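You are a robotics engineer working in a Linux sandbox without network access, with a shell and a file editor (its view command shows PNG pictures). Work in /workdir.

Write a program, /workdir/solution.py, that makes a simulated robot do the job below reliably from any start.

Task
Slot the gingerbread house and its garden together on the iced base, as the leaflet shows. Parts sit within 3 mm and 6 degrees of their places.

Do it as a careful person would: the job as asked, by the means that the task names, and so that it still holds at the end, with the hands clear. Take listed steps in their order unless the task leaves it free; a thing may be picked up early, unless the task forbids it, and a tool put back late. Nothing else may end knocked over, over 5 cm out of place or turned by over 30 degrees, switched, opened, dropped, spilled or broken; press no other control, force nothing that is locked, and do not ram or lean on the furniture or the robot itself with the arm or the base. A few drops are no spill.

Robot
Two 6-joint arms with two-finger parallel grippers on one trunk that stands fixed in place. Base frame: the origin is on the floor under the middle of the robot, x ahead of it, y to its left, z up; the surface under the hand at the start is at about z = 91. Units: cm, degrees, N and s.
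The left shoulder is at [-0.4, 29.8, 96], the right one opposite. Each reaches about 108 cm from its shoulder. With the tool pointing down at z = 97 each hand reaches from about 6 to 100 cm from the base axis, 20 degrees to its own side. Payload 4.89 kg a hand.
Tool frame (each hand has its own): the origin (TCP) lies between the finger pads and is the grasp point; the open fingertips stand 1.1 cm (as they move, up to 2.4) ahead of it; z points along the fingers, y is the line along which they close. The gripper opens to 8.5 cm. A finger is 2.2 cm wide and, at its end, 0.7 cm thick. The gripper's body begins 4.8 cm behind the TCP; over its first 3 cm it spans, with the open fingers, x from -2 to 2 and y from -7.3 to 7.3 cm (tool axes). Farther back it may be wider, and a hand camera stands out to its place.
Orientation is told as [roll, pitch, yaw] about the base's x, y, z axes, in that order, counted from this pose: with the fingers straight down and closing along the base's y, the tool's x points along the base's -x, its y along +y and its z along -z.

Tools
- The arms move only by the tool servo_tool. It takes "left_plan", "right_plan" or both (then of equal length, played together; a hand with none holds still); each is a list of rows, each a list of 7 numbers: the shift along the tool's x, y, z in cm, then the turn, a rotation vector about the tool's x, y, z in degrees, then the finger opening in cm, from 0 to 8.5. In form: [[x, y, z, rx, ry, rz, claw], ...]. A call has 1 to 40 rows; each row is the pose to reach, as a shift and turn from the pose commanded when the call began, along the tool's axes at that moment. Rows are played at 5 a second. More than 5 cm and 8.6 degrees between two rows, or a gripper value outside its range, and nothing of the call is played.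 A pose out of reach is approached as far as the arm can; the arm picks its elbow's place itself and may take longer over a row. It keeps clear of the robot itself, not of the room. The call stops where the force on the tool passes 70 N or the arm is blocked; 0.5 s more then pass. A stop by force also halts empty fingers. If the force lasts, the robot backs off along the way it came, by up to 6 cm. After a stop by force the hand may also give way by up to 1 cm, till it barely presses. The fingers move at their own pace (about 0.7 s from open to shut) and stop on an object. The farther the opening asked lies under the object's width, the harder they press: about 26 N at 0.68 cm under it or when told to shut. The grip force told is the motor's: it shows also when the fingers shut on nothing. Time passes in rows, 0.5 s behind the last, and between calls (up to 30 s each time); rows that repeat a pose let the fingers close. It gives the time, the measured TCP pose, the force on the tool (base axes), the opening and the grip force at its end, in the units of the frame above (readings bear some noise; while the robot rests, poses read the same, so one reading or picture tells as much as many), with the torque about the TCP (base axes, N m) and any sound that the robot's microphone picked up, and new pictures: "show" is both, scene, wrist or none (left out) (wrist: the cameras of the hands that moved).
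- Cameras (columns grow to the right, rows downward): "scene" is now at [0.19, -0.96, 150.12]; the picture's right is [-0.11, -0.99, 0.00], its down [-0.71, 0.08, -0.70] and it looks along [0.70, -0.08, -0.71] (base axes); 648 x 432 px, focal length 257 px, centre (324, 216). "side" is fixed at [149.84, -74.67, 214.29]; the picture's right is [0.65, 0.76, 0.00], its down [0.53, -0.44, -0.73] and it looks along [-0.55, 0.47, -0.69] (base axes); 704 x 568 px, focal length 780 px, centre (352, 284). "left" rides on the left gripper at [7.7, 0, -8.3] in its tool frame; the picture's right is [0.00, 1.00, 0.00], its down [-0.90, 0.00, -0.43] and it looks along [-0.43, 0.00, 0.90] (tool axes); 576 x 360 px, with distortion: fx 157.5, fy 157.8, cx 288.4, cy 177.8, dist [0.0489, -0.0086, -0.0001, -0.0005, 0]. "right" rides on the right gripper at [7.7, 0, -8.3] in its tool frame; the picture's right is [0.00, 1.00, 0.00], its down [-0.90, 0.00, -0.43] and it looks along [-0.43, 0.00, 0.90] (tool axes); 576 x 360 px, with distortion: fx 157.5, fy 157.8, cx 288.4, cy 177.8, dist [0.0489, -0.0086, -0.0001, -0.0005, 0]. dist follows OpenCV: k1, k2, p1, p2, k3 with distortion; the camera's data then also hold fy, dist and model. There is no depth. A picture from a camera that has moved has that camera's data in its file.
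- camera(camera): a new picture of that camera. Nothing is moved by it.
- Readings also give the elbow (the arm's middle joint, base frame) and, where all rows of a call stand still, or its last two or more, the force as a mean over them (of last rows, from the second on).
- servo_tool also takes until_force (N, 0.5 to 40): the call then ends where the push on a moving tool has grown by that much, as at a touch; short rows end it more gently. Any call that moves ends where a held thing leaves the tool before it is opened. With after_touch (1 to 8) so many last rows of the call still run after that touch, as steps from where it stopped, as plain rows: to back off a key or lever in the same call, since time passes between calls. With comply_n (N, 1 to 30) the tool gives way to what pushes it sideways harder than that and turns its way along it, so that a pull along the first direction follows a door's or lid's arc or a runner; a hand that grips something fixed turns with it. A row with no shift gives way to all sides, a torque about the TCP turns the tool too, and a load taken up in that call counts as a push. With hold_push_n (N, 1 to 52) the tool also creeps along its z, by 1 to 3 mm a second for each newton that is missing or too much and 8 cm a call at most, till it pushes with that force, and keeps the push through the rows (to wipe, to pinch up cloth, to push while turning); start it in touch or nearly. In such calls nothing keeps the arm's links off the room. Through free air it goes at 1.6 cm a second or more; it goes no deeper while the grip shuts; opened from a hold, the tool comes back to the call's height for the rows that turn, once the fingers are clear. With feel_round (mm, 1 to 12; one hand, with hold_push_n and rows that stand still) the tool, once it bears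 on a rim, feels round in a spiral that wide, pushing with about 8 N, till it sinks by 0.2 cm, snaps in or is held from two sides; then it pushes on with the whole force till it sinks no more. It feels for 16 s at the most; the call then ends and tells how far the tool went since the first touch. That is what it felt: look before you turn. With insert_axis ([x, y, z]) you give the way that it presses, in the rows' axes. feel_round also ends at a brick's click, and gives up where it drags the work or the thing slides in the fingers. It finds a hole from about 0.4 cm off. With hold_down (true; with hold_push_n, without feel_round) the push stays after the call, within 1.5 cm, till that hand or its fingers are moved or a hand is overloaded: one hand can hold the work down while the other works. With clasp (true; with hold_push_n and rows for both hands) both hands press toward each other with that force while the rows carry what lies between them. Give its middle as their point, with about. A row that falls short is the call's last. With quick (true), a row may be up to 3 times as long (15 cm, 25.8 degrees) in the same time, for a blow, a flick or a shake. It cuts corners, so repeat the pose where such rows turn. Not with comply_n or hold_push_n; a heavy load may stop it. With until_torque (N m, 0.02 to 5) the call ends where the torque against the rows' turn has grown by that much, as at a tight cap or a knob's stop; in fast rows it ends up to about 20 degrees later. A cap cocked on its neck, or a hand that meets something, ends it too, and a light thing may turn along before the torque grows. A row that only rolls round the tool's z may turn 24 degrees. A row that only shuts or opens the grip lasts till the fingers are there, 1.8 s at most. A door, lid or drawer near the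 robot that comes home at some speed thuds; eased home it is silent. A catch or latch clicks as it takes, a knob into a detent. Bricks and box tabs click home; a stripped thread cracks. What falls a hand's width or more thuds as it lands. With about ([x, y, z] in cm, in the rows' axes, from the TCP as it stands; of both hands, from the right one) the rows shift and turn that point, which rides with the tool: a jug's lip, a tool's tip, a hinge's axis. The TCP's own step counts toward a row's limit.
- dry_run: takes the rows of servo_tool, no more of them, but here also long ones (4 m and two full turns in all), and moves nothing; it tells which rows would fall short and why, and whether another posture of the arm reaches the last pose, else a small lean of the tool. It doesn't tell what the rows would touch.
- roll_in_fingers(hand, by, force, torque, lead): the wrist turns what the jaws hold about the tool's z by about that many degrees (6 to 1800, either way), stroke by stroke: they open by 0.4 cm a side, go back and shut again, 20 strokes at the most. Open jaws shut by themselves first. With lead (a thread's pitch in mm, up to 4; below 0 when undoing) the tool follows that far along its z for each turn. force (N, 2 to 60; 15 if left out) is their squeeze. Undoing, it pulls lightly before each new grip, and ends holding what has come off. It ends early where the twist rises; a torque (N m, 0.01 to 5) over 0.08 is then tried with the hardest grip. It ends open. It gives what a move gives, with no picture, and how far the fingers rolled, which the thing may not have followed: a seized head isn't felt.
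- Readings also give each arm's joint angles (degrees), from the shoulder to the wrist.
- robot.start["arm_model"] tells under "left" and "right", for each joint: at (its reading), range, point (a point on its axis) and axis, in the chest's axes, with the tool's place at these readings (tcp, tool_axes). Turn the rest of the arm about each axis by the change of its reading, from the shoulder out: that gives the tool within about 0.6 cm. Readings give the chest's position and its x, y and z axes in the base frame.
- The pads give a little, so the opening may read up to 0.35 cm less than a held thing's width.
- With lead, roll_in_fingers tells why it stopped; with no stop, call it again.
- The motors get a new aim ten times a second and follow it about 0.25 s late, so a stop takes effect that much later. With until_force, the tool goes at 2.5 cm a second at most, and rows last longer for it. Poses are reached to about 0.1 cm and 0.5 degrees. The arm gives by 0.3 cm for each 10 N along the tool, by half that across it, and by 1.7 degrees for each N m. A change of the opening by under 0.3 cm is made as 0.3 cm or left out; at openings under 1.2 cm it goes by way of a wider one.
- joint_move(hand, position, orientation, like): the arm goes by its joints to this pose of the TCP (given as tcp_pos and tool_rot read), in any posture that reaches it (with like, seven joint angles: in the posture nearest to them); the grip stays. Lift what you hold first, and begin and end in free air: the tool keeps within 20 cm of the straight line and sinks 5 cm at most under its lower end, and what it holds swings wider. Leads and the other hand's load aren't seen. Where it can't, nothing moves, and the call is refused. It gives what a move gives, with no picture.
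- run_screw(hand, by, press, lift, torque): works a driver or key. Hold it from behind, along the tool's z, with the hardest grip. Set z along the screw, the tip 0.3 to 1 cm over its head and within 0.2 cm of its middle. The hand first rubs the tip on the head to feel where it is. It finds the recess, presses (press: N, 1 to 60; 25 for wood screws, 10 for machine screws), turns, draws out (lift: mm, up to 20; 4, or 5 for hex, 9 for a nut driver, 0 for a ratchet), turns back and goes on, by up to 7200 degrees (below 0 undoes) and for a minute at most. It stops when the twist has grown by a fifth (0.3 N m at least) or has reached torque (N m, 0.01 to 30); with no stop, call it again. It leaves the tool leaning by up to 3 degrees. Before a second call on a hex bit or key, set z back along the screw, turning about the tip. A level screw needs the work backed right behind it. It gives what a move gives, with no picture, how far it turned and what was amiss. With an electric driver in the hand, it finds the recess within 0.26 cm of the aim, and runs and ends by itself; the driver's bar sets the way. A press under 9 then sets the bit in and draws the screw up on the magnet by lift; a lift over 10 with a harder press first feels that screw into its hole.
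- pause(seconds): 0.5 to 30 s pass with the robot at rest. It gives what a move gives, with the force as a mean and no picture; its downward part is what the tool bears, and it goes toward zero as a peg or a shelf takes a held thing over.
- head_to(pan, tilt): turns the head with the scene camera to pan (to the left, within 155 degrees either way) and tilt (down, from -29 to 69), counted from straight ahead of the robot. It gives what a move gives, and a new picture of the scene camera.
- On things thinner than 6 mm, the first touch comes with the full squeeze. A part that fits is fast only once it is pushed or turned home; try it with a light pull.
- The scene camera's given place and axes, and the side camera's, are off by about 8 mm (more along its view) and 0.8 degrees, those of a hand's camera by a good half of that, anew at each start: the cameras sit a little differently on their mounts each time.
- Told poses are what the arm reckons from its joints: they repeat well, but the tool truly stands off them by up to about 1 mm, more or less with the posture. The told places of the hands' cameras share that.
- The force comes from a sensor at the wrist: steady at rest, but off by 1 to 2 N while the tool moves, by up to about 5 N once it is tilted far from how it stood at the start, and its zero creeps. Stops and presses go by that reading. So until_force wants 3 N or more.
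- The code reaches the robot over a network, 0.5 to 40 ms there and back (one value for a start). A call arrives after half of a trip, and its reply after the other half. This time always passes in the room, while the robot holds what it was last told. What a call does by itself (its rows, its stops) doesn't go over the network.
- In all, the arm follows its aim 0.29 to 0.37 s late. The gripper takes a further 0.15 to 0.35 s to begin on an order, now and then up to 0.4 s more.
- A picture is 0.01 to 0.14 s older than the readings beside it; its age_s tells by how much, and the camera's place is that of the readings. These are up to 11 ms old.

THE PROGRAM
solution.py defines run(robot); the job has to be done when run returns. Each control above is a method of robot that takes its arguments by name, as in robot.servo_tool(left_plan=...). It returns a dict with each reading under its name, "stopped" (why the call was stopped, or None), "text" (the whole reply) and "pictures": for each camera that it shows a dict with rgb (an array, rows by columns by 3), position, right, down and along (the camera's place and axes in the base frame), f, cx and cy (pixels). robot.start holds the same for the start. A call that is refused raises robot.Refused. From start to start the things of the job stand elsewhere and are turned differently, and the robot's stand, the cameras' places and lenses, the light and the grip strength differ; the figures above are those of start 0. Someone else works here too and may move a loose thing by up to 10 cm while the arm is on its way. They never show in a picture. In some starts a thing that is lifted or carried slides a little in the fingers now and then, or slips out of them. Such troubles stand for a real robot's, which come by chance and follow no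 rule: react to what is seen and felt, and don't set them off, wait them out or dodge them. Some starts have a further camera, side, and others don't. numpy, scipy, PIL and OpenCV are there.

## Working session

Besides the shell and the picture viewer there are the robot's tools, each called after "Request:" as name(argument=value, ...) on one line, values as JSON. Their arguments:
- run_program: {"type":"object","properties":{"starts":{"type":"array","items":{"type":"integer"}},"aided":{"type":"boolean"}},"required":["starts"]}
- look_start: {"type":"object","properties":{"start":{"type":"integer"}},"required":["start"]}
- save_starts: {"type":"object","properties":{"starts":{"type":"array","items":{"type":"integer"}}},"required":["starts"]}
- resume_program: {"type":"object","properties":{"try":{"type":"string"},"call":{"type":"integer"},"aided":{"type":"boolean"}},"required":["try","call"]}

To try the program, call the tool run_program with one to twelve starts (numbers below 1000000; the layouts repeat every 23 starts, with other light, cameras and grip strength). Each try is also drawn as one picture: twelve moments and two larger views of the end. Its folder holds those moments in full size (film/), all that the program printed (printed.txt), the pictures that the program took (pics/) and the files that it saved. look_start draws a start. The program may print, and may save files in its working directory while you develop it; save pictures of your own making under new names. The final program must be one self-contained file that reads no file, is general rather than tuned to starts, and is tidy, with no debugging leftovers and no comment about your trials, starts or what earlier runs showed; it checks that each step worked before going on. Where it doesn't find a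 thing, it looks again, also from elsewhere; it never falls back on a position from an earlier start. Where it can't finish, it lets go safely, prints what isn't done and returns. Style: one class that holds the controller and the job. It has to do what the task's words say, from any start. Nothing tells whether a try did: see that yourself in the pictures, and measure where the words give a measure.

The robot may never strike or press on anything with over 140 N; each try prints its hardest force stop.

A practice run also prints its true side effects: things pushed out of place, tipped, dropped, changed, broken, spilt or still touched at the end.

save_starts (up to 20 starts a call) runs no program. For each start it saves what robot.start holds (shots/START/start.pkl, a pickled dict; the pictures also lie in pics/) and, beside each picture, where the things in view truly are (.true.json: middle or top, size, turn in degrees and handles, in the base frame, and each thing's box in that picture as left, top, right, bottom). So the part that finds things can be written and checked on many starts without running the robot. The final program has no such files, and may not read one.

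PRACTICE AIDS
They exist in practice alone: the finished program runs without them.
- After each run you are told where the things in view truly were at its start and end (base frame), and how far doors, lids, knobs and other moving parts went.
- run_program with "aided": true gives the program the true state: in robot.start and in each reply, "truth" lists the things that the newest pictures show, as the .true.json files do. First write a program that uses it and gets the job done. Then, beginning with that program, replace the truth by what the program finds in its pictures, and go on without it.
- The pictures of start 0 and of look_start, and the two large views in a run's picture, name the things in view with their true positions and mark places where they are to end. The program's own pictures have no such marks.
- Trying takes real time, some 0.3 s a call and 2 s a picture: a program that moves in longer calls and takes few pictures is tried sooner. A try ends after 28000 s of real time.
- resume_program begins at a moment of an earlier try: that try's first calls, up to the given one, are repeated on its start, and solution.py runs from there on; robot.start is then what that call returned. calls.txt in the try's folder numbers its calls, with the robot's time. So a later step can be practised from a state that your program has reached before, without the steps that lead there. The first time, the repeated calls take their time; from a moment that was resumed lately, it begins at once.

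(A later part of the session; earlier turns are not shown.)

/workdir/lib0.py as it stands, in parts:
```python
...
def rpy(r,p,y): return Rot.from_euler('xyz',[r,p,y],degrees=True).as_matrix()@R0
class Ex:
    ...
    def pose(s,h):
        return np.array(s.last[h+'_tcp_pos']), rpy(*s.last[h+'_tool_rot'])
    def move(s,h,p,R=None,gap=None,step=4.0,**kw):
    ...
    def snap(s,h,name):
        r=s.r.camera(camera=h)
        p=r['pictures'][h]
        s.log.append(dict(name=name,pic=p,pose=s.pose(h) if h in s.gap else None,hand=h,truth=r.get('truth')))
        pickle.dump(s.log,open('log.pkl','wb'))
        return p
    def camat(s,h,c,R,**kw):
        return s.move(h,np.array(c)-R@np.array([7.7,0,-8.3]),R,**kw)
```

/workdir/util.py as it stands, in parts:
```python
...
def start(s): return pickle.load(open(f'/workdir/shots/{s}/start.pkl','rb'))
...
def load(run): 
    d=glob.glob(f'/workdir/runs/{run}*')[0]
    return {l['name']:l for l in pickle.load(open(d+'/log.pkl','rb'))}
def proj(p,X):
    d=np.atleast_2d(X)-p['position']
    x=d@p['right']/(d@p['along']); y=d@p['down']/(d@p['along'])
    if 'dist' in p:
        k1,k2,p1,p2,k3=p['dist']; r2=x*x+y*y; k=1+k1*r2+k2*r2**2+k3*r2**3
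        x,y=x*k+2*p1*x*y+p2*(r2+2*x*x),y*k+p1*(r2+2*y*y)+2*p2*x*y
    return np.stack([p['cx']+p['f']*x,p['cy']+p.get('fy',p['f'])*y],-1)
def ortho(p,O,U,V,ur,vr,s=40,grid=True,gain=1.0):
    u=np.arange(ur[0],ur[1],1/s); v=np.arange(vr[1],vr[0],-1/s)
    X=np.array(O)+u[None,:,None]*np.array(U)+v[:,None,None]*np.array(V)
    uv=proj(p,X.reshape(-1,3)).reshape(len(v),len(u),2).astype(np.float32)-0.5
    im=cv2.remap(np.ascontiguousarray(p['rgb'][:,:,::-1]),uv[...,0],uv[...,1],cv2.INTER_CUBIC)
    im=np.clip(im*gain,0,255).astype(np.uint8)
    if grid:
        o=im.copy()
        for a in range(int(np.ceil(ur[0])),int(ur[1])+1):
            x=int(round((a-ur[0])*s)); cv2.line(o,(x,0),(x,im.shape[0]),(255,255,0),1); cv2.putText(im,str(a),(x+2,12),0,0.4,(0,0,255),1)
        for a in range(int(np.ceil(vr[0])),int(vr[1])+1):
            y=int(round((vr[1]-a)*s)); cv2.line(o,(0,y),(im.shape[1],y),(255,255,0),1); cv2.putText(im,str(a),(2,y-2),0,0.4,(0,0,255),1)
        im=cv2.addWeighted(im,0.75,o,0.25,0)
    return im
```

View /workdir/pics/a.png

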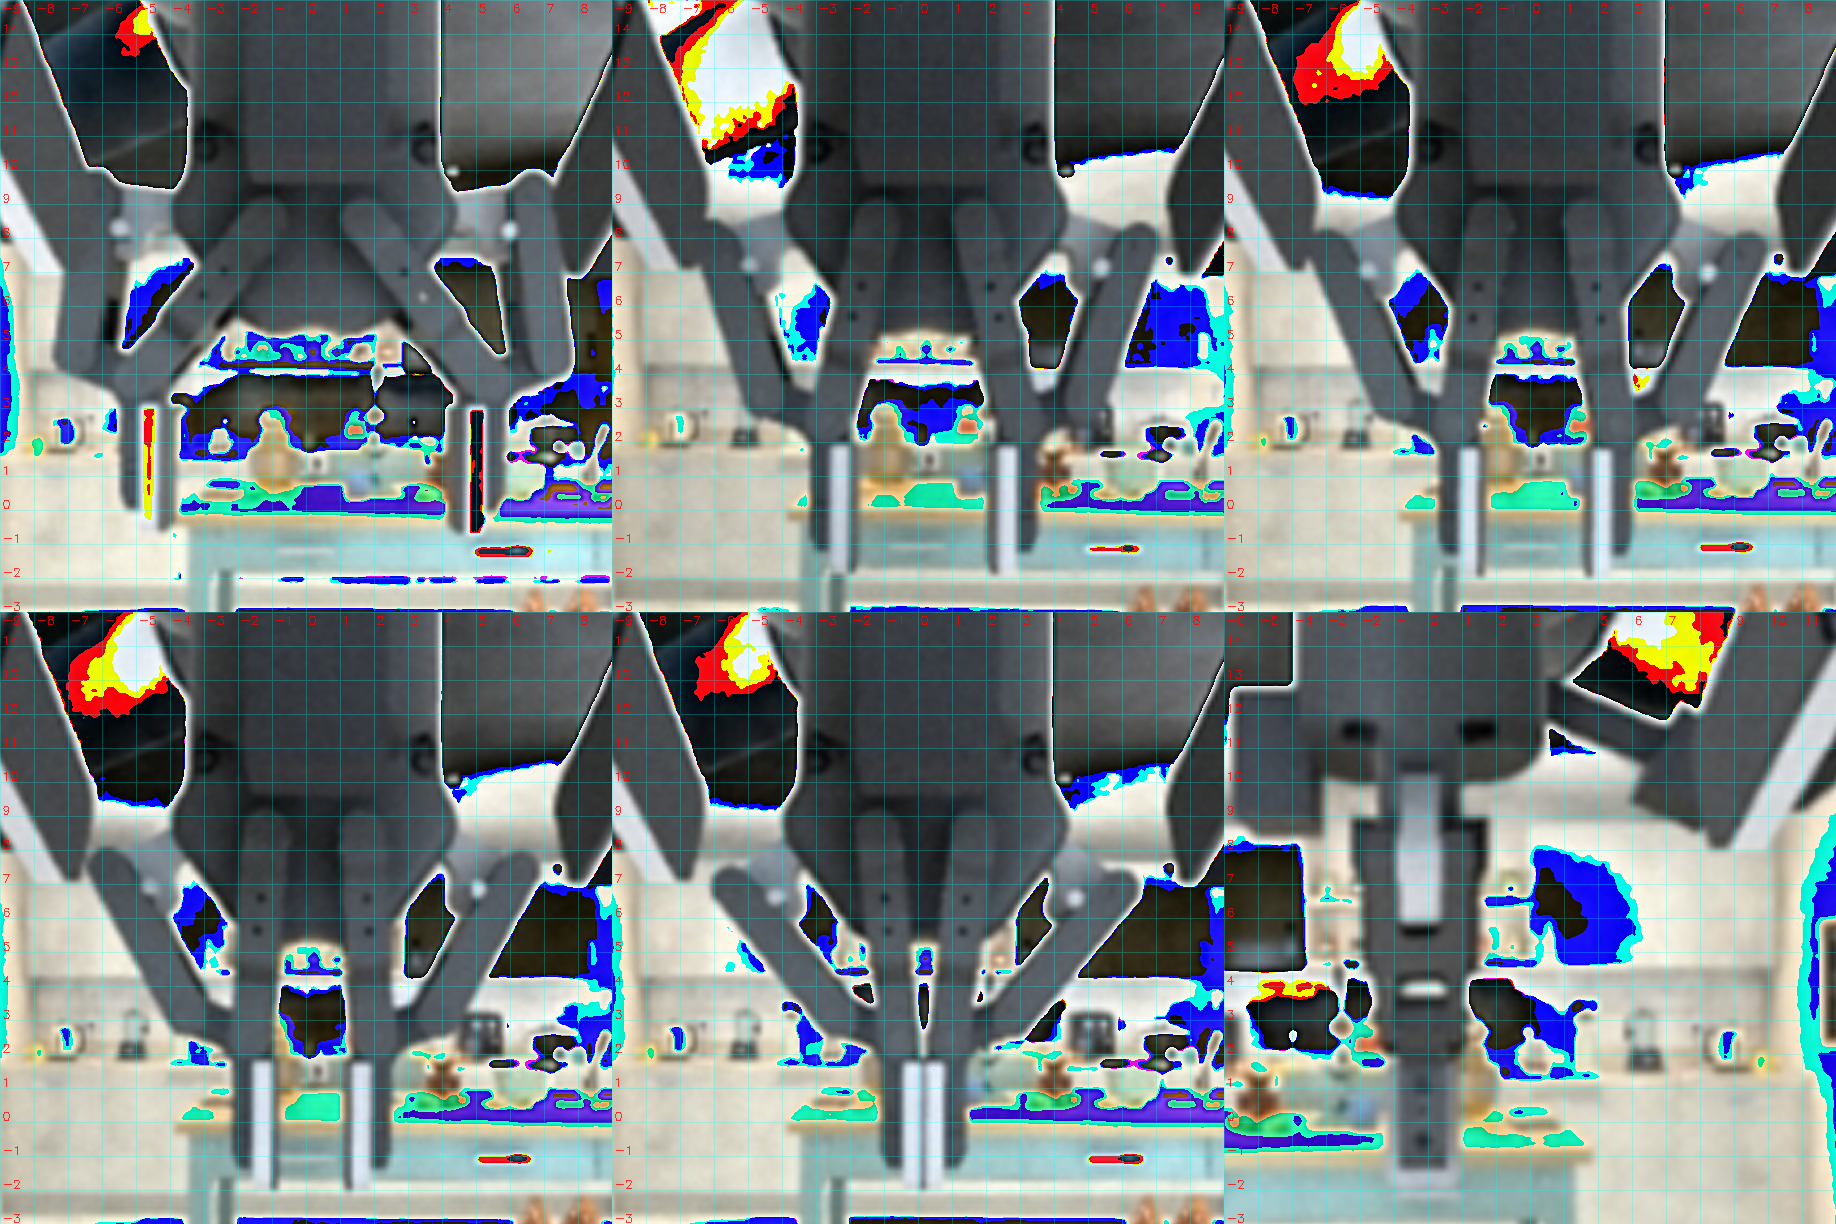

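View /workdir/pics/b.png

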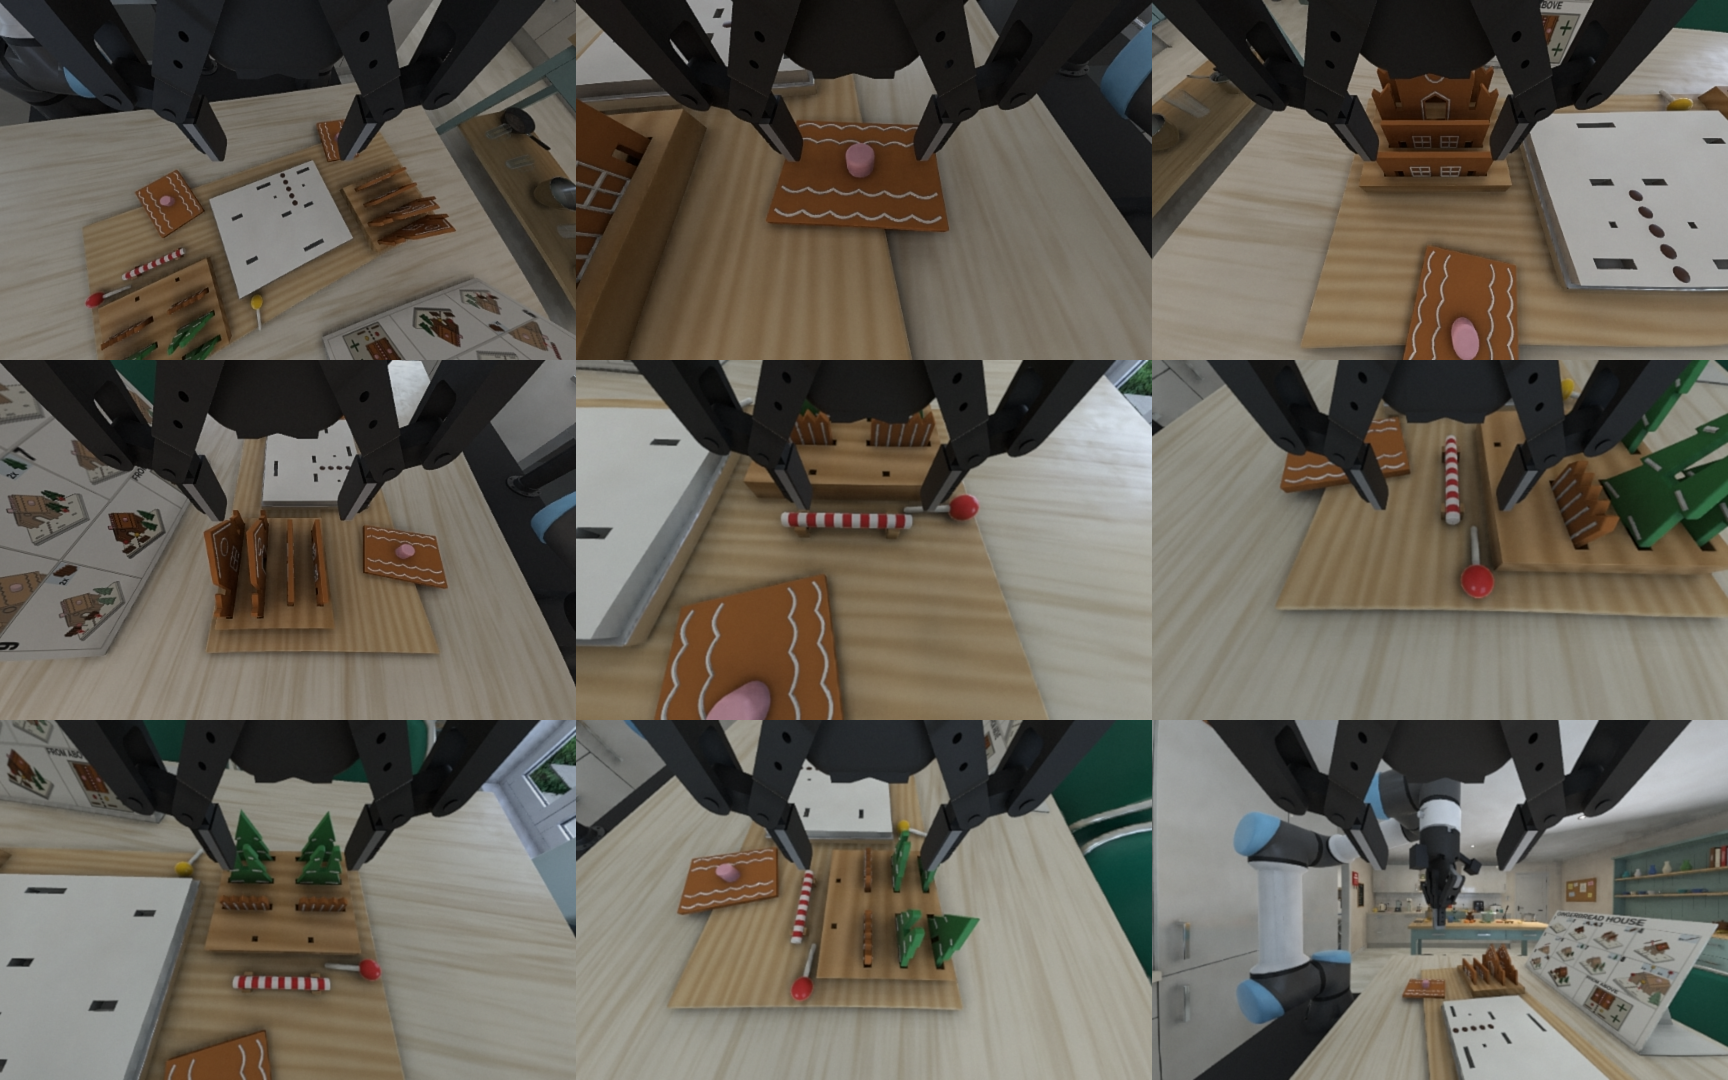

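```bash
cd /workdir; sed -i 's/im=np.clip(im\*gain,0,255)/im=np.clip(im*float(gain),0,255)/' util.py; cat > ba.py <<'E'
from util import *
from scipy.spatial.transform import Rotation as Rot
from scipy.optimize import least_squares
from scipy.ndimage import map_coordinates, gaussian_filter
L=load('006')
def se3(v):
    T=np.eye(4); T[:3,:3]=Rot.from_rotvec(v[3:6],degrees=True).as_matrix(); T[:3,3]=v[:3]; return T
def camT(p):
    T=np.eye(4); R=np.stack([p['right'],p['down'],p['along']],1); u,s,vt=np.linalg.svd(R); T[:3,:3]=u@vt; T[:3,3]=p['position']; return T
def pr(p,Xc):
    q=dict(p,position=np.zeros(3),right=np.array([1.,0,0]),down=np.array([0,1.,0]),along=np.array([0,0,1.])); return proj(q,Xc)
if __name__=='__main__':
  for h in ('left','right'):
    M=[]
    for i in range(11):
        l=L[f'{h}{i}']; p,R=l['pose']; T=np.eye(4); T[:3,:3]=R; T[:3,3]=p
        m=np.linalg.inv(T)@camT(l['pic']); M.append(np.r_[m[:3,3],Rot.from_matrix(m[:3,:3]).as_euler('xyz',degrees=True)])
    print(h,np.mean(M,0).round(3),np.std(M,0).round(3))
  rects=np.array([[-4.6,8.6,5.3,.92],[-7.7,-0.3,2.6,.92],[-1.5,-0.3,2.6,.92],[9.88,5.7,2.6,.92],[9.88,-4.4,2.6,.92],[-8.75,-5.5,.7,.7],[-.45,-5.5,.7,.7],[-10.43,-9.2,3.87,.92],[1.23,-9.2,3.87,.92]])
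  dots=np.array([[-4.6,-2.1-2*k,.68] for k in range(5)])
  views=[(h,L[f'{h}{i}']['pic']) for h in ('left','right') for i in range(11)]
  def samples(rects,dots,outl):
    P=[];N=[];I=[]
    for j,(x,y,w,d) in enumerate(rects):
        for sx in (-1,1):
            for t in np.linspace(-1,1,max(3,int(w*0+3)))*0.22*d: pass
            for t in (-.2,0,.2): P.append([x+sx*w/2,y+t*d,0]); N.append([sx,0,0]); I.append(j)
            n={0:17,1:8,2:8,3:8,4:8,5:3,6:3,7:12,8:12}[j]
            for t in np.linspace(-1,1,n)*(w/2-0.22): P.append([x+t,y+sx*d/2,0]); N.append([0,sx,0]); I.append(j)
    for j,(x,y,r) in enumerate(dots):
        for a in np.arange(12)*np.pi/6: P.append([x+r*np.cos(a),y+r*np.sin(a),outl[2]]); N.append([np.cos(a),np.sin(a),0]); I.append(9+j)
    for s in (-1,1):
        for t in np.linspace(-.95,.95,20):
            P.append([s*outl[0],t*11.5,0]); N.append([-s,0,0]); I.append(20)
            P.append([t*14.5,s*outl[1],0]); N.append([0,-s,0]); I.append(20)
    return np.array(P,float),np.array(N,float),np.array(I)
  B0=se3([59.2,13.2,94.6,0,0,-81])
  x=np.r_[np.zeros(18),rects.ravel(),dots.ravel(),14.5,11.5,0,np.zeros(4)]
  x[2]=x[8]=0.3
  def unpack(x): return x[18:54].reshape(9,4),x[54:69].reshape(5,3),x[69:72]
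  def pj(x,k,P):
    h,p=views[k]; T=np.linalg.inv(camT(p)@se3(x[:6] if h=='left' else x[6:12]))@B0@se3(x[12:18])
    Xc=P@T[:3,:3].T+T[:3,3]
    uv=pr(p,Xc); c=np.array([p['cx'],p['cy']])
    return (uv-c)*(1+x[72]*0.01)+c+x[73:75]-0.5,Xc[:,2]
  # blob start
  obs=[]
  for k,(h,p) in enumerate(views):
    g=p['rgb'].astype(float).mean(2)
    bh=cv2.morphologyEx(g,cv2.MORPH_CLOSE,np.ones((25,25)))
    m=((g<0.65*bh)&(bh>0.8*np.percentile(g,95))).astype(np.uint8)
    n,lab,st,ce=cv2.connectedComponentsWithStats(m)
    ce=ce[(st[:,4]>10)&(st[:,4]<1200)]
    C=np.r_[rects[:,:2],dots[:,:2]]; uv,_=pj(x,k,np.c_[C,np.zeros(14)])
    d=np.linalg.norm(uv[:,None]-ce[None],axis=2); obs.append(ce)
  for thr in (10,6,4,3):
    C=np.r_[unpack(x)[0][:,:2],unpack(x)[1][:,:2]]; A=[]
    for k,ce in enumerate(obs):
        uv,_=pj(x,k,np.c_[C,np.zeros(14)]); d=np.linalg.norm(uv[:,None]-ce[None],axis=2); ok=d.min(1)<thr; A.append((ok,ce[d.argmin(1)][ok]))
    def f(y):
        C=np.r_[unpack(y)[0][:,:2],unpack(y)[1][:,:2]]
        return np.concatenate([(pj(y,k,np.c_[C,np.zeros(14)])[0][ok]-c).ravel() for k,(ok,c) in enumerate(A)]+[(y-x)*0.5,y[72:]*100,y[12:18]*10])
    r=least_squares(f,x,loss='soft_l1'); x=r.x; print(thr,sum(a[0].sum() for a in A),np.std(r.fun))
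  for it,rng in enumerate((3,2,1.5,1.5)):
    P,N,I=samples(*unpack(x)); A=[]
    for k,(h,p) in enumerate(views):
        g=p['rgb'].astype(float); g=g[...,2]*.5+g[...,1]*.5
        uv,z=pj(x,k,P); t=np.cross(N,[0,0,1]); d=pj(x,k,P+t*0.01)[0]-uv; n=np.c_[d[:,1],-d[:,0]]; n/=np.linalg.norm(n,axis=1)[:,None]
        n*=np.sign(((pj(x,k,P+N*0.01)[0]-uv)*n).sum(1))[:,None]
        s=np.arange(-rng-1,rng+1.01,0.25)
        q=uv[:,None]+n[:,None]*s[None,:,None]
        pf=map_coordinates(g,[q[...,1],q[...,0]],order=3,mode='nearest')
        gr=pf[:,4:]-pf[:,:-4]; ss=s[2:-2]; j=gr[:,1:-1].argmax(1)+1; ii=np.arange(len(j))
        a,b,c=gr[ii,j-1],gr[ii,j],gr[ii,j+1]; off=ss[j]+0.25*np.clip(0.5*(a-c)/(a-2*b+c-1e-9),-1,1)
        ok=(b>12)&(b>=a)&(b>=c)&(uv[:,0]>5)&(uv[:,0]<570)&(uv[:,1]>5)&(uv[:,1]<355)&(z>3)&(pf[:,-1]>0.7*np.percentile(g,95))
        ok&=~((uv[:,1]>185)&((np.abs(uv[:,0]-288)>45)|(uv[:,1]>270)))
        A.append((ok,(uv+n*off[:,None])[ok],n[ok]))
    def f(y):
        P,N,I=samples(*unpack(y))
        return np.concatenate([((pj(y,k,P[ok])[0]-c)*n).sum(1)-y[75]*0 for k,(ok,c,n) in enumerate(A)]+[(y-x)*0.1])
    r=least_squares(f,x,loss='cauchy',f_scale=0.3); x=r.x; print(it,len(r.fun),np.median(np.abs(r.fun))*1.48)
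  np.set_printoptions(suppress=True,precision=3,linewidth=150)
  print(x[:6],x[6:12],x[12:18],x[69:]); print(unpack(x)[0]); print(unpack(x)[1])
  o=0
  for k,(ok,c,n) in enumerate(A):
      print(k,ok.sum(),round(np.median(np.abs(r.fun[o:o+ok.sum()]))*1.48,2),end=' | '); o+=ok.sum()
  np.save('ba.npy',x)
E
time python3 ba.py
```

```text
left [ 7.7240e+00 -3.0000e-03 -8.3250e+00 -2.5454e+01  1.3000e-02  8.9985e+01] [0.029 0.036 0.018 0.042 0.044 0.033]
right [ 7.7360e+00  3.0000e-03 -8.4260e+00 -2.5478e+01  9.0000e-03  8.9975e+01] [0.032 0.03  0.011 0.042 0.047 0.026]
10 263 1.1082812581165142
6 279 0.679559526590793
4 269 0.32572039056081464
3 267 0.27774657529518754
0 4794 0.1990849489208922
1 5514 0.2051401312115369
2 5530 0.20607074098036132
3 5530 0.2059981528919769
[-0.295  0.675 -0.298  0.163 -0.371  0.457] [ 0.187 -0.208 -0.51   0.247 -0.01  -0.301] [-0.011 -0.012  0.153 -0.079  0.049 -0.525] [14.033 11.033  0.022 -0.36  -0.023 -0.062  0.   ]
[[ -4.508   8.517   5.095   0.879]
 [ -7.516  -0.498   2.482   0.879]
 [ -1.506  -0.501   2.474   0.877]
 [  9.509   5.518   2.488   0.892]
 [  9.523  -4.515   2.5     0.882]
 [ -8.521  -5.515   0.658   0.65 ]
 [ -0.504  -5.51    0.628   0.641]
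 [-10.126  -9.224   3.704   0.899]
 [  1.103  -9.224   3.688   0.891]]
[[ -4.512  -2.206   0.659]
 [ -4.513  -4.158   0.659]
 [ -4.51   -6.112   0.661]
 [ -4.514  -8.07    0.662]
 [ -4.51  -10.021   0.663]]
0 226 0.15 | 1 270 0.13 | 2 224 0.37 | 3 154 0.52 | 4 301 0.28 | 5 291 0.18 | 6 208 0.19 | 7 285 0.13 | 8 283 0.18 | 9 194 0.34 | 10 342 0.13 | 11 224 0.44 | 12 264 0.26 | 13 218 0.15 | 14 151 0.16 | 15 300 0.2 | 16 295 0.27 | 17 222 0.21 | 18 274 0.23 | 19 278 0.15 | 20 163 0.33 | 21 287 0.26 | 
real	0m9.213s
user	0m14.391s
sys	0m0.132s
```

```bash
cd /workdir
grep -n "69.3 -8.1 96.8" runs/005_start12/printed.txt | cut -c1-330
cat lib0.py > solution.py; cat >> solution.py <<'E'
def run(robot):
    e=Ex(robot)
    T=robot.start['truth']
    def find(n): return sorted([t for t in T if t['name']==n],key=lambda t:t['centre'][0])
    e.move('right',[35,-40,125],rpy(0,0,0))
    e.move('left',[40,40,122],rpy(0,0,0))
    def show(h,t,name,depth,sgn,dist,yaw=None,gap=2.0):
        o='left' if h=='right' else 'right'
        c=np.array(t['centre']); top=t['foot_top_z'][1]
        R=rpy(0,0,t['yaw']+(180 if sgn<0 else 0)) if yaw is None else rpy(0,0,yaw)
        e.move(h,[c[0],c[1],112],R,gap=gap)
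        e.move(h,[c[0],c[1],top-depth],R,step=2)
        e.move(h,[c[0],c[1],top-depth],R,gap=0)
        e.last=robot.pause(seconds=0.5)
        print(name,e.last[h+'_finger_gap'],e.last[h+'_grip_force'],e.last[h+'_contact_force'])
        e.move(h,[c[0],c[1],top-depth+4],R,step=1)
        e.last=robot.pause(seconds=0.5); print('weight',e.last[h+'_contact_force'])
        e.move(h,[c[0],c[1],114],R)
        S=np.array([45,5*sgn,122]); a=np.radians(45*sgn); d=np.array([np.cos(a),np.sin(a),0])
        e.move(h,S,rpy(0,0,-45*sgn))
        Ro=rpy(0,-85,45*sgn)
        e.camat(o,S-d*(dist+6)-[0,0,8],Ro,gap=8.5)
        e.camat(o,S-d*dist-[0,0,8],Ro)
        e.snap(o,name+'_a'); e.log[-1]['pose']=e.pose(h)
        e.snap(h,name+'_own')
        e.camat(o,S-d*(dist+4)-[0,0,8],Ro)
        e.move(h,S,rpy(0,0,45*sgn))
        e.snap(o,name+'_s'); e.log[-1]['pose']=e.pose(h)
        e.move(h,S,rpy(0,0,135*sgn))
        e.snap(o,name+'_b'); e.log[-1]['pose']=e.pose(h)
        e.move(h,S,rpy(0,0,45*sgn))
        e.camat(o,S-d*(dist+10)-[0,0,8],Ro)
        e.move(o,[35,-40*sgn,125],rpy(0,0,0))
        e.move(h,S,rpy(0,0,-45*sgn))
        e.move(h,[c[0],c[1],114],R)
        e.move(h,[c[0],c[1],top-depth+3],R)
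        e.move(h,[c[0],c[1],top-depth+0.1],R,step=0.3,until_force=5)
        e.move(h,e.pose(h)[0],R,gap=gap)
        e.move(h,[c[0],c[1],112],R)
    show('left',find('gingerbread wall')[0],'wall',-0.6,1,13)
    show('left',find('door gable')[0],'door',0.2,1,13)
    show('left',find('window gable')[0],'window',0.2,1,13)
    show('left',sorted(find('gingerbread roof'),key=lambda t:-t['centre'][1])[0],'roof',-0.8,1,15,yaw=-93,gap=4)
    e.move('left',[35,40,125],rpy(0,0,0))
    show('right',find('pointed tree half')[0],'pointed',0.0,-1,11)
    show('right',find('lower tree half')[0],'lower',-0.8,-1,11)
    show('right',find('candy stick')[0],'candy',-1.3,-1,12,yaw=99)
    show('right',find('yellow lollipop')[0],'lolli',-0.5,-1,11,yaw=-4,gap=3.5)
    e.snap('scene','end')
E
```

```text
65:right -> [69.3 -8.1 96.8] err [0.14 0.01 1.51] [ 0.5 -2.6  0.1] None [-0.3, -2.4, 26.5] [17.5, 31.0, 0.0, 74.4, 108.0, 90.3, -81.7]
66:right -> [69.3 -8.1 96.8] err [0.01 0.14 0.88] [ 0.1 -0.5  0. ] None [-1.4, 1.4, 45.0] [17.5, 32.3, 0.0, 72.8, 105.5, 90.1, -81.5]
79:right -> [69.3 -8.1 96.8] err [0.06 0.   0.92] [ 0.3  0.  -0.3] stopped in row 3 (right hand): the force on the tool changed by as much as was asked; the commanded pose now lies on the row's line, as far along as the tool got [0.0, 0.6, -0.1] [17.3, 32.2, 0.0, 72.6, 104.9, 89.7, -81.4]
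```

Request:
run_program(starts=[12], aided=true)

```text
start 12: the program ran to its end; ended at 378 s after 212 calls; force stops 0; side effects: ginger gable back broken; picture: runs/007_start12/film.png
truly, at the start (base frame, cm): iced base middle [59.2, 13.2, 93.4], turned -81.0 degrees; window gable middle [69.5, 42.5, 99.1], turned -81.0 degrees; door gable middle [65.0, 41.9, 99.1], turned -81.0 degrees; gingerbread wall middle [60.6, 41.2, 95.5], turned -81.0 degrees; gingerbread roof middle [40.8, 35.6, 93.5], turned 87.0 degrees; gingerbread wall middle [56.1, 40.5, 95.5], turned -81.0 degrees; gingerbread roof middle [48.3, -11.4, 93.5], turned 112.0 degrees; candy stick middle [60.9, -14.4, 93.6], turned 9.0 degrees; lower tree half middle [73.4, -7.4, 96.9], turned -81.0 degrees; lower tree half middle [74.9, -17.3, 96.9], turned -81.0 degrees; pointed tree half middle [77.6, -6.8, 97.4], turned -81.0 degrees; pointed tree half middle [79.1, -16.7, 97.4], turned -81.0 degrees; gingerbread fence middle [69.3, -8.1, 94.8], turned -81.0 degrees; gingerbread fence middle [70.8, -18.0, 94.8], turned -81.0 degrees; red lollipop middle [64.0, -22.6, 93.0], turned 5.0 degrees; yellow lollipop middle [76.1, 3.7, 93.0], turned -94.0 degrees
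truly, at the end (base frame, cm): iced base middle [59.2, 13.2, 93.4], turned -81.0 degrees; window gable middle [68.0, 22.9, 95.0], turned -14.0 degrees; door gable middle [65.8, 42.2, 99.0], turned -81.0 degrees; gingerbread wall middle [60.6, 41.2, 95.5], turned -81.0 degrees; gingerbread roof middle [40.9, 35.5, 93.5], turned 87.0 degrees; gingerbread wall middle [55.9, 40.4, 95.5], turned -81.0 degrees; gingerbread roof middle [48.3, -11.4, 93.5], turned 112.0 degrees; candy stick middle [60.9, -14.3, 93.6], turned 9.0 degrees; lower tree half middle [73.0, -7.4, 96.9], turned -81.0 degrees; lower tree half middle [74.9, -17.3, 96.9], turned -81.0 degrees; pointed tree half middle [77.6, -6.9, 97.4], turned -81.0 degrees; pointed tree half middle [79.1, -16.7, 97.4], turned -81.0 degrees; gingerbread fence middle [69.3, -8.1, 94.8], turned -81.0 degrees; gingerbread fence middle [70.8, -18.0, 94.8], turned -81.0 degrees; red lollipop middle [64.0, -22.6, 93.0], turned 5.0 degrees; yellow lollipop middle [75.8, 3.8, 93.0], turned -95.0 degrees
[-0.1  0.1  0. ] None [0.1, 0.0, 0.0] [23.9, 52.0, 0.0, 41.8, 93.7, 90.0, 27.9]
right -> [76.1  3.7 95.2] err [-0.05 -0.03 -0.01] [-0.1  0.1  0. ] None [-0.1, 0.0, 0.0] [23.9, 52.0, 0.0, 41.9, 93.8, 90.0, 27.9]
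lolli 0.48 25.4 [0.0, 0.4, -0.3]
right -> [76.1  3.7 99.2] err [ 0.03 -0.01 -0.02] [-0.  -0.3  0. ] None [-0.2, -0.2, -1.0] [23.9, 51.6, 0.0, 37.0, 88.9, 90.1, 27.9]
weight [0.0, 0.1, -0.8]
right -> [ 76.1   3.7 114. ] err [-0.09 -0.05 -4.41] [ 0.1 -0.1  0. ] None [-0.2, 0.0, -0.7] [23.9, 61.3, 0.0, 2.4, 63.8, 90.0, 27.9]
right -> [ 45  -5 122] err [-0.06  0.09 -0.01] [-0.1  0.2 -0. ] None [-0.2, 0.2, -0.6] [29.2, 5.2, 0.0, 73.2, 78.1, 89.9, -15.8]
left -> [ 39.3    0.7  120.95] err [0.03 0.05 0.02] [-0.1 -0.2  0.1] None [-7.7, -2.4, 1.1] [28.8, -6.7, 0.0, 136.7, 215.1, 73.9, -1.4]
left -> [ 43.54  -3.54 120.95] err [-0.01  0.01 -0.02] [ 0.  -0.   0.1] None [-7.6, -2.4, 1.3] [31.9, 2.3, 0.0, 128.1, 215.3, 77.0, -1.2]
left -> [ 40.71  -0.71 120.95] err [-0.   -0.01  0.02] [-0.1 -0.1 -0. ] None [-7.2, -2.8, 1.4] [30.1, -3.6, 0.0, 133.8, 215.2, 75.2, -1.3]
right -> [ 45  -5 122] err [-0.01  0.04 -0.01] [ 0.1 -0.2  0.1] None [-0.2, 0.2, -0.3] [29.1, 4.8, 0.0, 73.7, 78.7, 90.0, 74.0]
right -> [ 45  -5 122] err [0.01 0.03 0.04] [-0.1  0.  -0.1] None [0.0, 0.4, -0.2] [29.2, 5.0, 0.0, 73.3, 78.3, 90.1, 164.3]
right -> [ 45  -5 122] err [ 0.   -0.02 -0.02] [ 0.2  0.1 -0.2] None [0.1, 0.1, -0.3] [28.9, 4.9, 0.0, 73.6, 78.5, 89.8, 74.1]
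left -> [ 36.47   3.53 120.95] err [ 0.01 -0.04 -0.04] [-0.1 -0.1 -0.5] None [-7.8, -2.6, 1.5] [25.5, -14.0, 0.0, 142.2, 212.9, 70.2, -1.8]
left -> [ 35  40 125] err [-0.06  0.02  0.25] [0.2 0.  0.3] None [0.3, 0.2, 0.1] [-23.4, -28.2, 0.0, 94.1, 66.0, 90.2, -23.1]
right -> [ 45  -5 122] err [-0.11  0.06  0.02] [-0.4 -0.1  0. ] None [0.3, 0.5, -0.5] [29.3, 5.1, 0.0, 73.3, 78.2, 90.3, -15.7]
right -> [ 76.1   3.7 114. ] err [-2.95 -0.79  0.72] [ 0.5 -0.   4.8] None [0.4, 0.8, -0.2] [24.1, 57.2, 0.0, 2.4, 59.8, 89.5, 23.3]
right -> [76.1  3.7 98.2] err [ 0.08 -0.01 -0.01] [ 0.1 -0.3  0.1] None [0.2, 0.1, -0.5] [23.9, 51.6, 0.0, 38.6, 90.4, 90.0, 27.8]
right -> [76.1  3.7 95.3] err [-0.04 -0.02  0.01] [0.  0.2 0.1] None [0.4, 0.7, -0.3] [23.8, 52.1, 0.0, 41.7, 93.5, 89.9, 27.8]
right -> [76.06  3.68 95.31] err [0. 0. 0.] [-0.1  0.1 -0.1] None [0.3, 0.4, 0.1] [23.9, 52.0, 0.0, 41.8, 93.7, 90.1, 28.0]
right -> [ 76.1   3.7 112. ] err [-0.14 -0.04 -2.09] [ 0.1 -0.4 -0.1] None [0.4, 0.6, -0.8] [23.9, 61.7, 0.0, 1.2, 63.3, 90.1, 28.0]
```

```bash
cd /workdir; grep -n -v "^left ->\|^right ->" runs/007_start12/printed.txt | cut -c1-200; sed -n '41,60p' runs/007_start12/printed.txt | cut -c1-200; cat >> util.py <<'E'
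from scipy.spatial.transform import Rotation as Rot
def fixcam(p,v):
    R=np.stack([p['right'],p['down'],p['along']],1); R2=R@Rot.from_rotvec(v[3:],degrees=True).as_matrix()
    return dict(p,position=p['position']+R@v[:3],right=R2[:,0],down=R2[:,1],along=R2[:,2])
CAL12={'left':np.array([-0.295,0.675,-0.298,0.163,-0.371,0.457]),'right':np.array([0.187,-0.208,-0.51,0.247,-0.01,-0.301])}
E
python3 -c "
from util import *
L=load('007')
ims=[]
for n in ['wall_a','door_a','window_a','wall_b','door_b','window_b']:
    l=L[n]; p,R=l['pose']; pic=fixcam(l['pic'],CAL12[l['hand']]); s=np.sign((pic['position']-p)@R[:,1])
    ims.append(ortho(pic,p+0.4*s*R[:,1],R[:,0],-R[:,2],(-9,9),(-14,2),35,gain=1.3))
cv2.imwrite('pics/a.png',np.vstack([np.hstack(ims[:3]),np.hstack(ims[3:])]))
"
```

```text
6:wall 0.67 27.9 [0.2, 0.2, 0.2]
8:weight [0.0, 0.0, -1.0]
28:door 0.67 27.5 [0.2, 0.1, -0.1]
30:weight [0.2, -0.1, -0.9]
50:window 0.67 27.5 [-0.1, -0.4, 0.6]
52:weight [0.4, 0.1, -1.0]
72:roof 1.93 28.0 [0.0, -0.8, 0.1]
74:weight [0.0, -0.5, -1.4]
95:pointed 0.73 27.8 [-0.3, 0.2, 0.0]
97:weight [-0.3, 0.6, -0.8]
117:lower 0.67 27.9 [-0.5, -0.2, -0.1]
119:weight [0.1, 0.6, -1.0]
139:candy 1.15 28.4 [-0.2, 0.2, -0.2]
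141:weight [0.0, 0.3, -0.3]
161:lolli 0.48 25.4 [0.0, 0.4, -0.3]
163:weight [0.0, 0.1, -0.8]
left -> [ 45   5 122] err [-0.01  0.   -0.03] [ 0.3  0.1 -0.2] None [0.1, 0.1, -1.1] [29.2, 5.1, 0.0, 73.2, 78.1, 90.2, -16.0]
left -> [ 65.   41.9 114. ] err [ 0.07 -0.07 -0.08] [0.1 0.2 0. ] None [-0.3, 0.3, -0.9] [-12.9, 11.4, 0.0, 77.9, 89.1, 90.1, -93.9]
left -> [ 65.   41.9 108.4] err [-0.06 -0.01  0.02] [-0.4 -0.3  0. ] None [0.0, 0.0, -0.8] [-13.2, 11.4, 0.0, 86.1, 97.7, 89.6, -94.2]
left -> [ 65.   41.9 105.5] err [0.05 0.01 0.71] [ 0.1 -0.2 -0. ] stopped in row 10 (left hand): the force on the tool changed by as much as was asked; the commanded pose now lies on the row's line, a
left -> [ 65.05  41.91 106.21] err [0.01 0.   0.  ] [0.1 0.3 0. ] None [0.4, -0.3, -0.2] [-13.0, 12.3, 0.0, 88.0, 100.1, 90.1, -94.0]
left -> [ 65.   41.9 112. ] err [-0.07  0.    0.02] [0.1 0.1 0. ] None [0.1, 0.0, -0.1] [-13.0, 11.2, 0.0, 80.9, 92.1, 90.1, -94.0]
left -> [ 69.5  42.5 112. ] err [ 0.01  0.02 -0.02] [0.1 0.1 0. ] None [0.1, -0.1, -0.3] [-12.6, 17.7, 0.0, 72.7, 90.3, 90.1, -93.6]
left -> [ 69.5  42.5 105.4] err [ 0.05 -0.05  0.05] [-0.3 -0.4  0. ] None [0.1, -0.1, -0.2] [-12.7, 18.3, 0.0, 81.6, 100.2, 89.6, -93.7]
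left -> [ 69.5  42.5 105.4] err [ 0.04  0.03 -0.03] [0.2 0.2 0. ] None [0.4, -0.2, 0.5] [-12.6, 18.6, 0.0, 81.2, 99.6, 90.2, -93.6]
window 0.67 27.5 [-0.1, -0.4, 0.6]
left -> [ 69.5  42.5 109.4] err [-0.03 -0.05 -0.02] [-0.2 -0.2  0. ] None [0.3, 0.2, -1.1] [-12.7, 17.6, 0.0, 76.8, 94.6, 89.8, -93.7]
weight [0.4, 0.1, -1.0]
left -> [ 69.5  42.5 114. ] err [-0.02  0.    0.08] [0.2 0.2 0. ] None [-0.1, 0.2, -1.2] [-12.6, 17.8, 0.0, 69.5, 87.1, 90.2, -93.6]
left -> [ 45   5 122] err [-0.09  0.03 -0.11] [-0.1  0.  -0.2] None [0.4, 0.0, -1.1] [29.0, 4.7, 0.0, 73.9, 78.7, 89.9, -16.2]
right -> [ 37.89  -2.11 120.95] err [0.04 0.03 0.08] [-0.2  0.1  0. ] None [1.7, -0.5, 2.2] [27.6, -10.6, 0.0, 139.3, 213.2, 72.7, -1.7]
right -> [ 42.13   2.13 120.95] err [ 0.    0.02 -0.1 ] [ 0.2 -0.1 -0. ] None [1.2, -0.6, 1.7] [31.0, -0.4, 0.0, 131.1, 215.7, 76.1, -1.1]
right -> [ 39.3   -0.7  120.95] err [-0.03 -0.    0.03] [ 0.2 -0.1 -0.1] None [1.4, -0.7, 2.4] [28.9, -6.7, 0.0, 136.7, 215.0, 74.0, -1.3]
left -> [ 45   5 122] err [-0.04  0.02  0.08] [ 0.2 -0.1 -0.1] None [0.3, 0.2, -1.2] [29.1, 5.0, 0.0, 73.4, 78.3, 90.2, 74.1]
left -> [ 45   5 122] err [ 0.09 -0.01 -0.07] [0.1 0.4 0.1] None [0.1, 0.0, -1.2] [29.0, 5.2, 0.0, 73.3, 78.1, 89.9, 164.1]
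left -> [ 45   5 122] err [-0.02 -0.04 -0.01] [-0.3 -0.   0.4] None [0.0, 0.0, -1.6] [29.0, 4.8, 0.0, 73.6, 78.6, 89.8, 74.4]
```

View /workdir/pics/a.png

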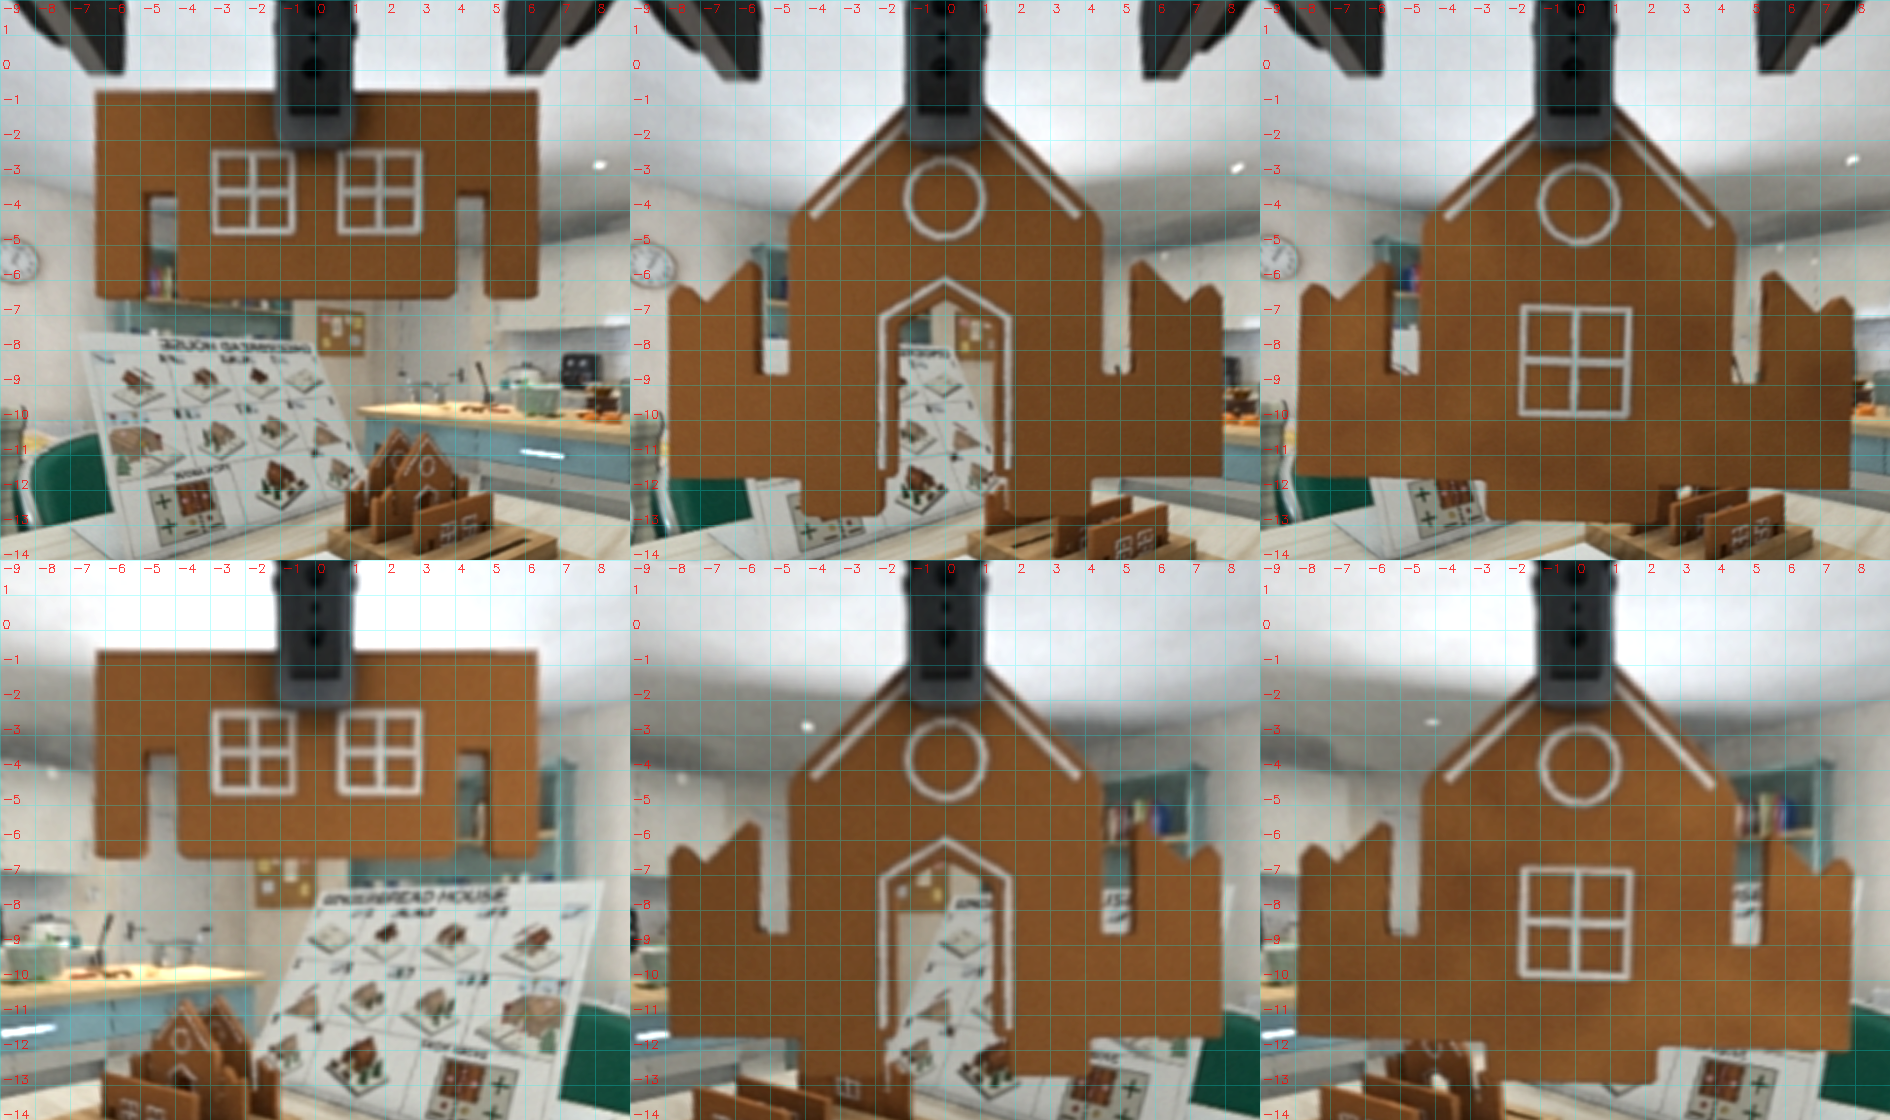

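```bash
cd /workdir; sed -n '61,68p' runs/007_start12/printed.txt | cut -c1-330; python3 -c "
from util import *
L=load('007')
ims=[]
for n in ['pointed_a','lower_a','lolli_a','candy_a']:
    l=L[n]; p,R=l['pose']; pic=fixcam(l['pic'],CAL12[l['hand']]); s=np.sign((pic['position']-p)@R[:,1])
    ims.append(ortho(pic,p+(0.4 if n[:3] in('poi','low') else 0)*s*R[:,1],R[:,0],-R[:,2],(-4,4) if n!='candy_a' else (-1,7),(-10.5,0.5),58,gain=1.3))
ims2=[]
for n in ['wall_s','door_s','lower_s','roof_a']:
    l=L[n]; p,R=l['pose']; pic=fixcam(l['pic'],CAL12[l['hand']]); s=np.sign((pic['position']-p)@R[:,0])
    if n=='roof_a': ims2.append(ortho(pic,p,R[:,0],-R[:,2],(-1,7),(-7.5,0.5),58,gain=1.3))
    else: ims2.append(ortho(pic,p+{'wall_s':6.4,'door_s':4.2,'lower_s':1.2}[n]*s*R[:,0],R[:,1],-R[:,2],(-4,4),{'wall_s':(-9,-1),'door_s':(-14,-6),'lower_s':(-11,-3)}[n],58,gain=1.3))
cv2.imwrite('pics/a.png',np.vstack([np.hstack(ims),np.hstack(ims2)]))
"
```

```text
right -> [ 35.06  -4.94 120.95] err [-0.04 -0.03 -0.01] [-0.2  0.1  0. ] None [1.5, -0.4, 2.3] [23.9, -18.6, 0.0, 144.7, 210.6, 69.0, -2.0]
right -> [ 35 -40 125] err [0.09 0.02 0.13] [ 0.  -0.1  0.3] None [-0.1, 0.1, -0.9] [-23.4, -28.1, 0.0, 94.3, 66.3, 90.0, -23.7]
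left -> [ 45   5 122] err [-0.03 -0.03 -0.03] [0.1 0.1 0.1] None [0.0, -0.2, -1.1] [29.1, 5.0, 0.0, 73.4, 78.2, 90.0, -15.8]
left -> [ 69.5  42.5 114. ] err [-0.32  0.05 -0.03] [-0.8  1.7  0.2] None [-8.5, -3.4, 0.9] [-12.9, 18.4, 0.0, 68.5, 85.0, 89.6, -93.8]
left -> [ 69.5  42.5 108.4] err [0.   0.08 1.  ] [ 0.7  0.  -0. ] None [-11.7, -3.4, 21.1] [-12.5, 18.0, 0.0, 76.3, 94.3, 90.6, -93.4]
left -> [ 69.5  42.5 105.5] err [0.21 0.19 4.05] [ 0.6 -0.  -0.1] stopped in row 3 (left hand): the force on the tool changed by as much as was asked; the commanded pose now lies on the row's line, as far along as the tool got [-5.4, -1.5, 9.7] [-12.6, 18.1, 0.0, 75.8, 94.0, 90.6, -93.7]
left -> [ 69.71  42.69 109.55] err [ 0.11 -0.09 -0.35] [-0.1 -1.6 -0.3] None [-0.2, 0.1, -0.3] [-12.9, 17.3, 0.0, 77.7, 96.6, 89.5, -94.1]
left -> [ 69.5  42.5 112. ] err [ 0.01 -0.01 -0.04] [0.1 0.1 0.4] None [0.2, -0.2, -0.4] [-12.6, 17.7, 0.0, 72.7, 90.4, 90.1, -93.2]
```

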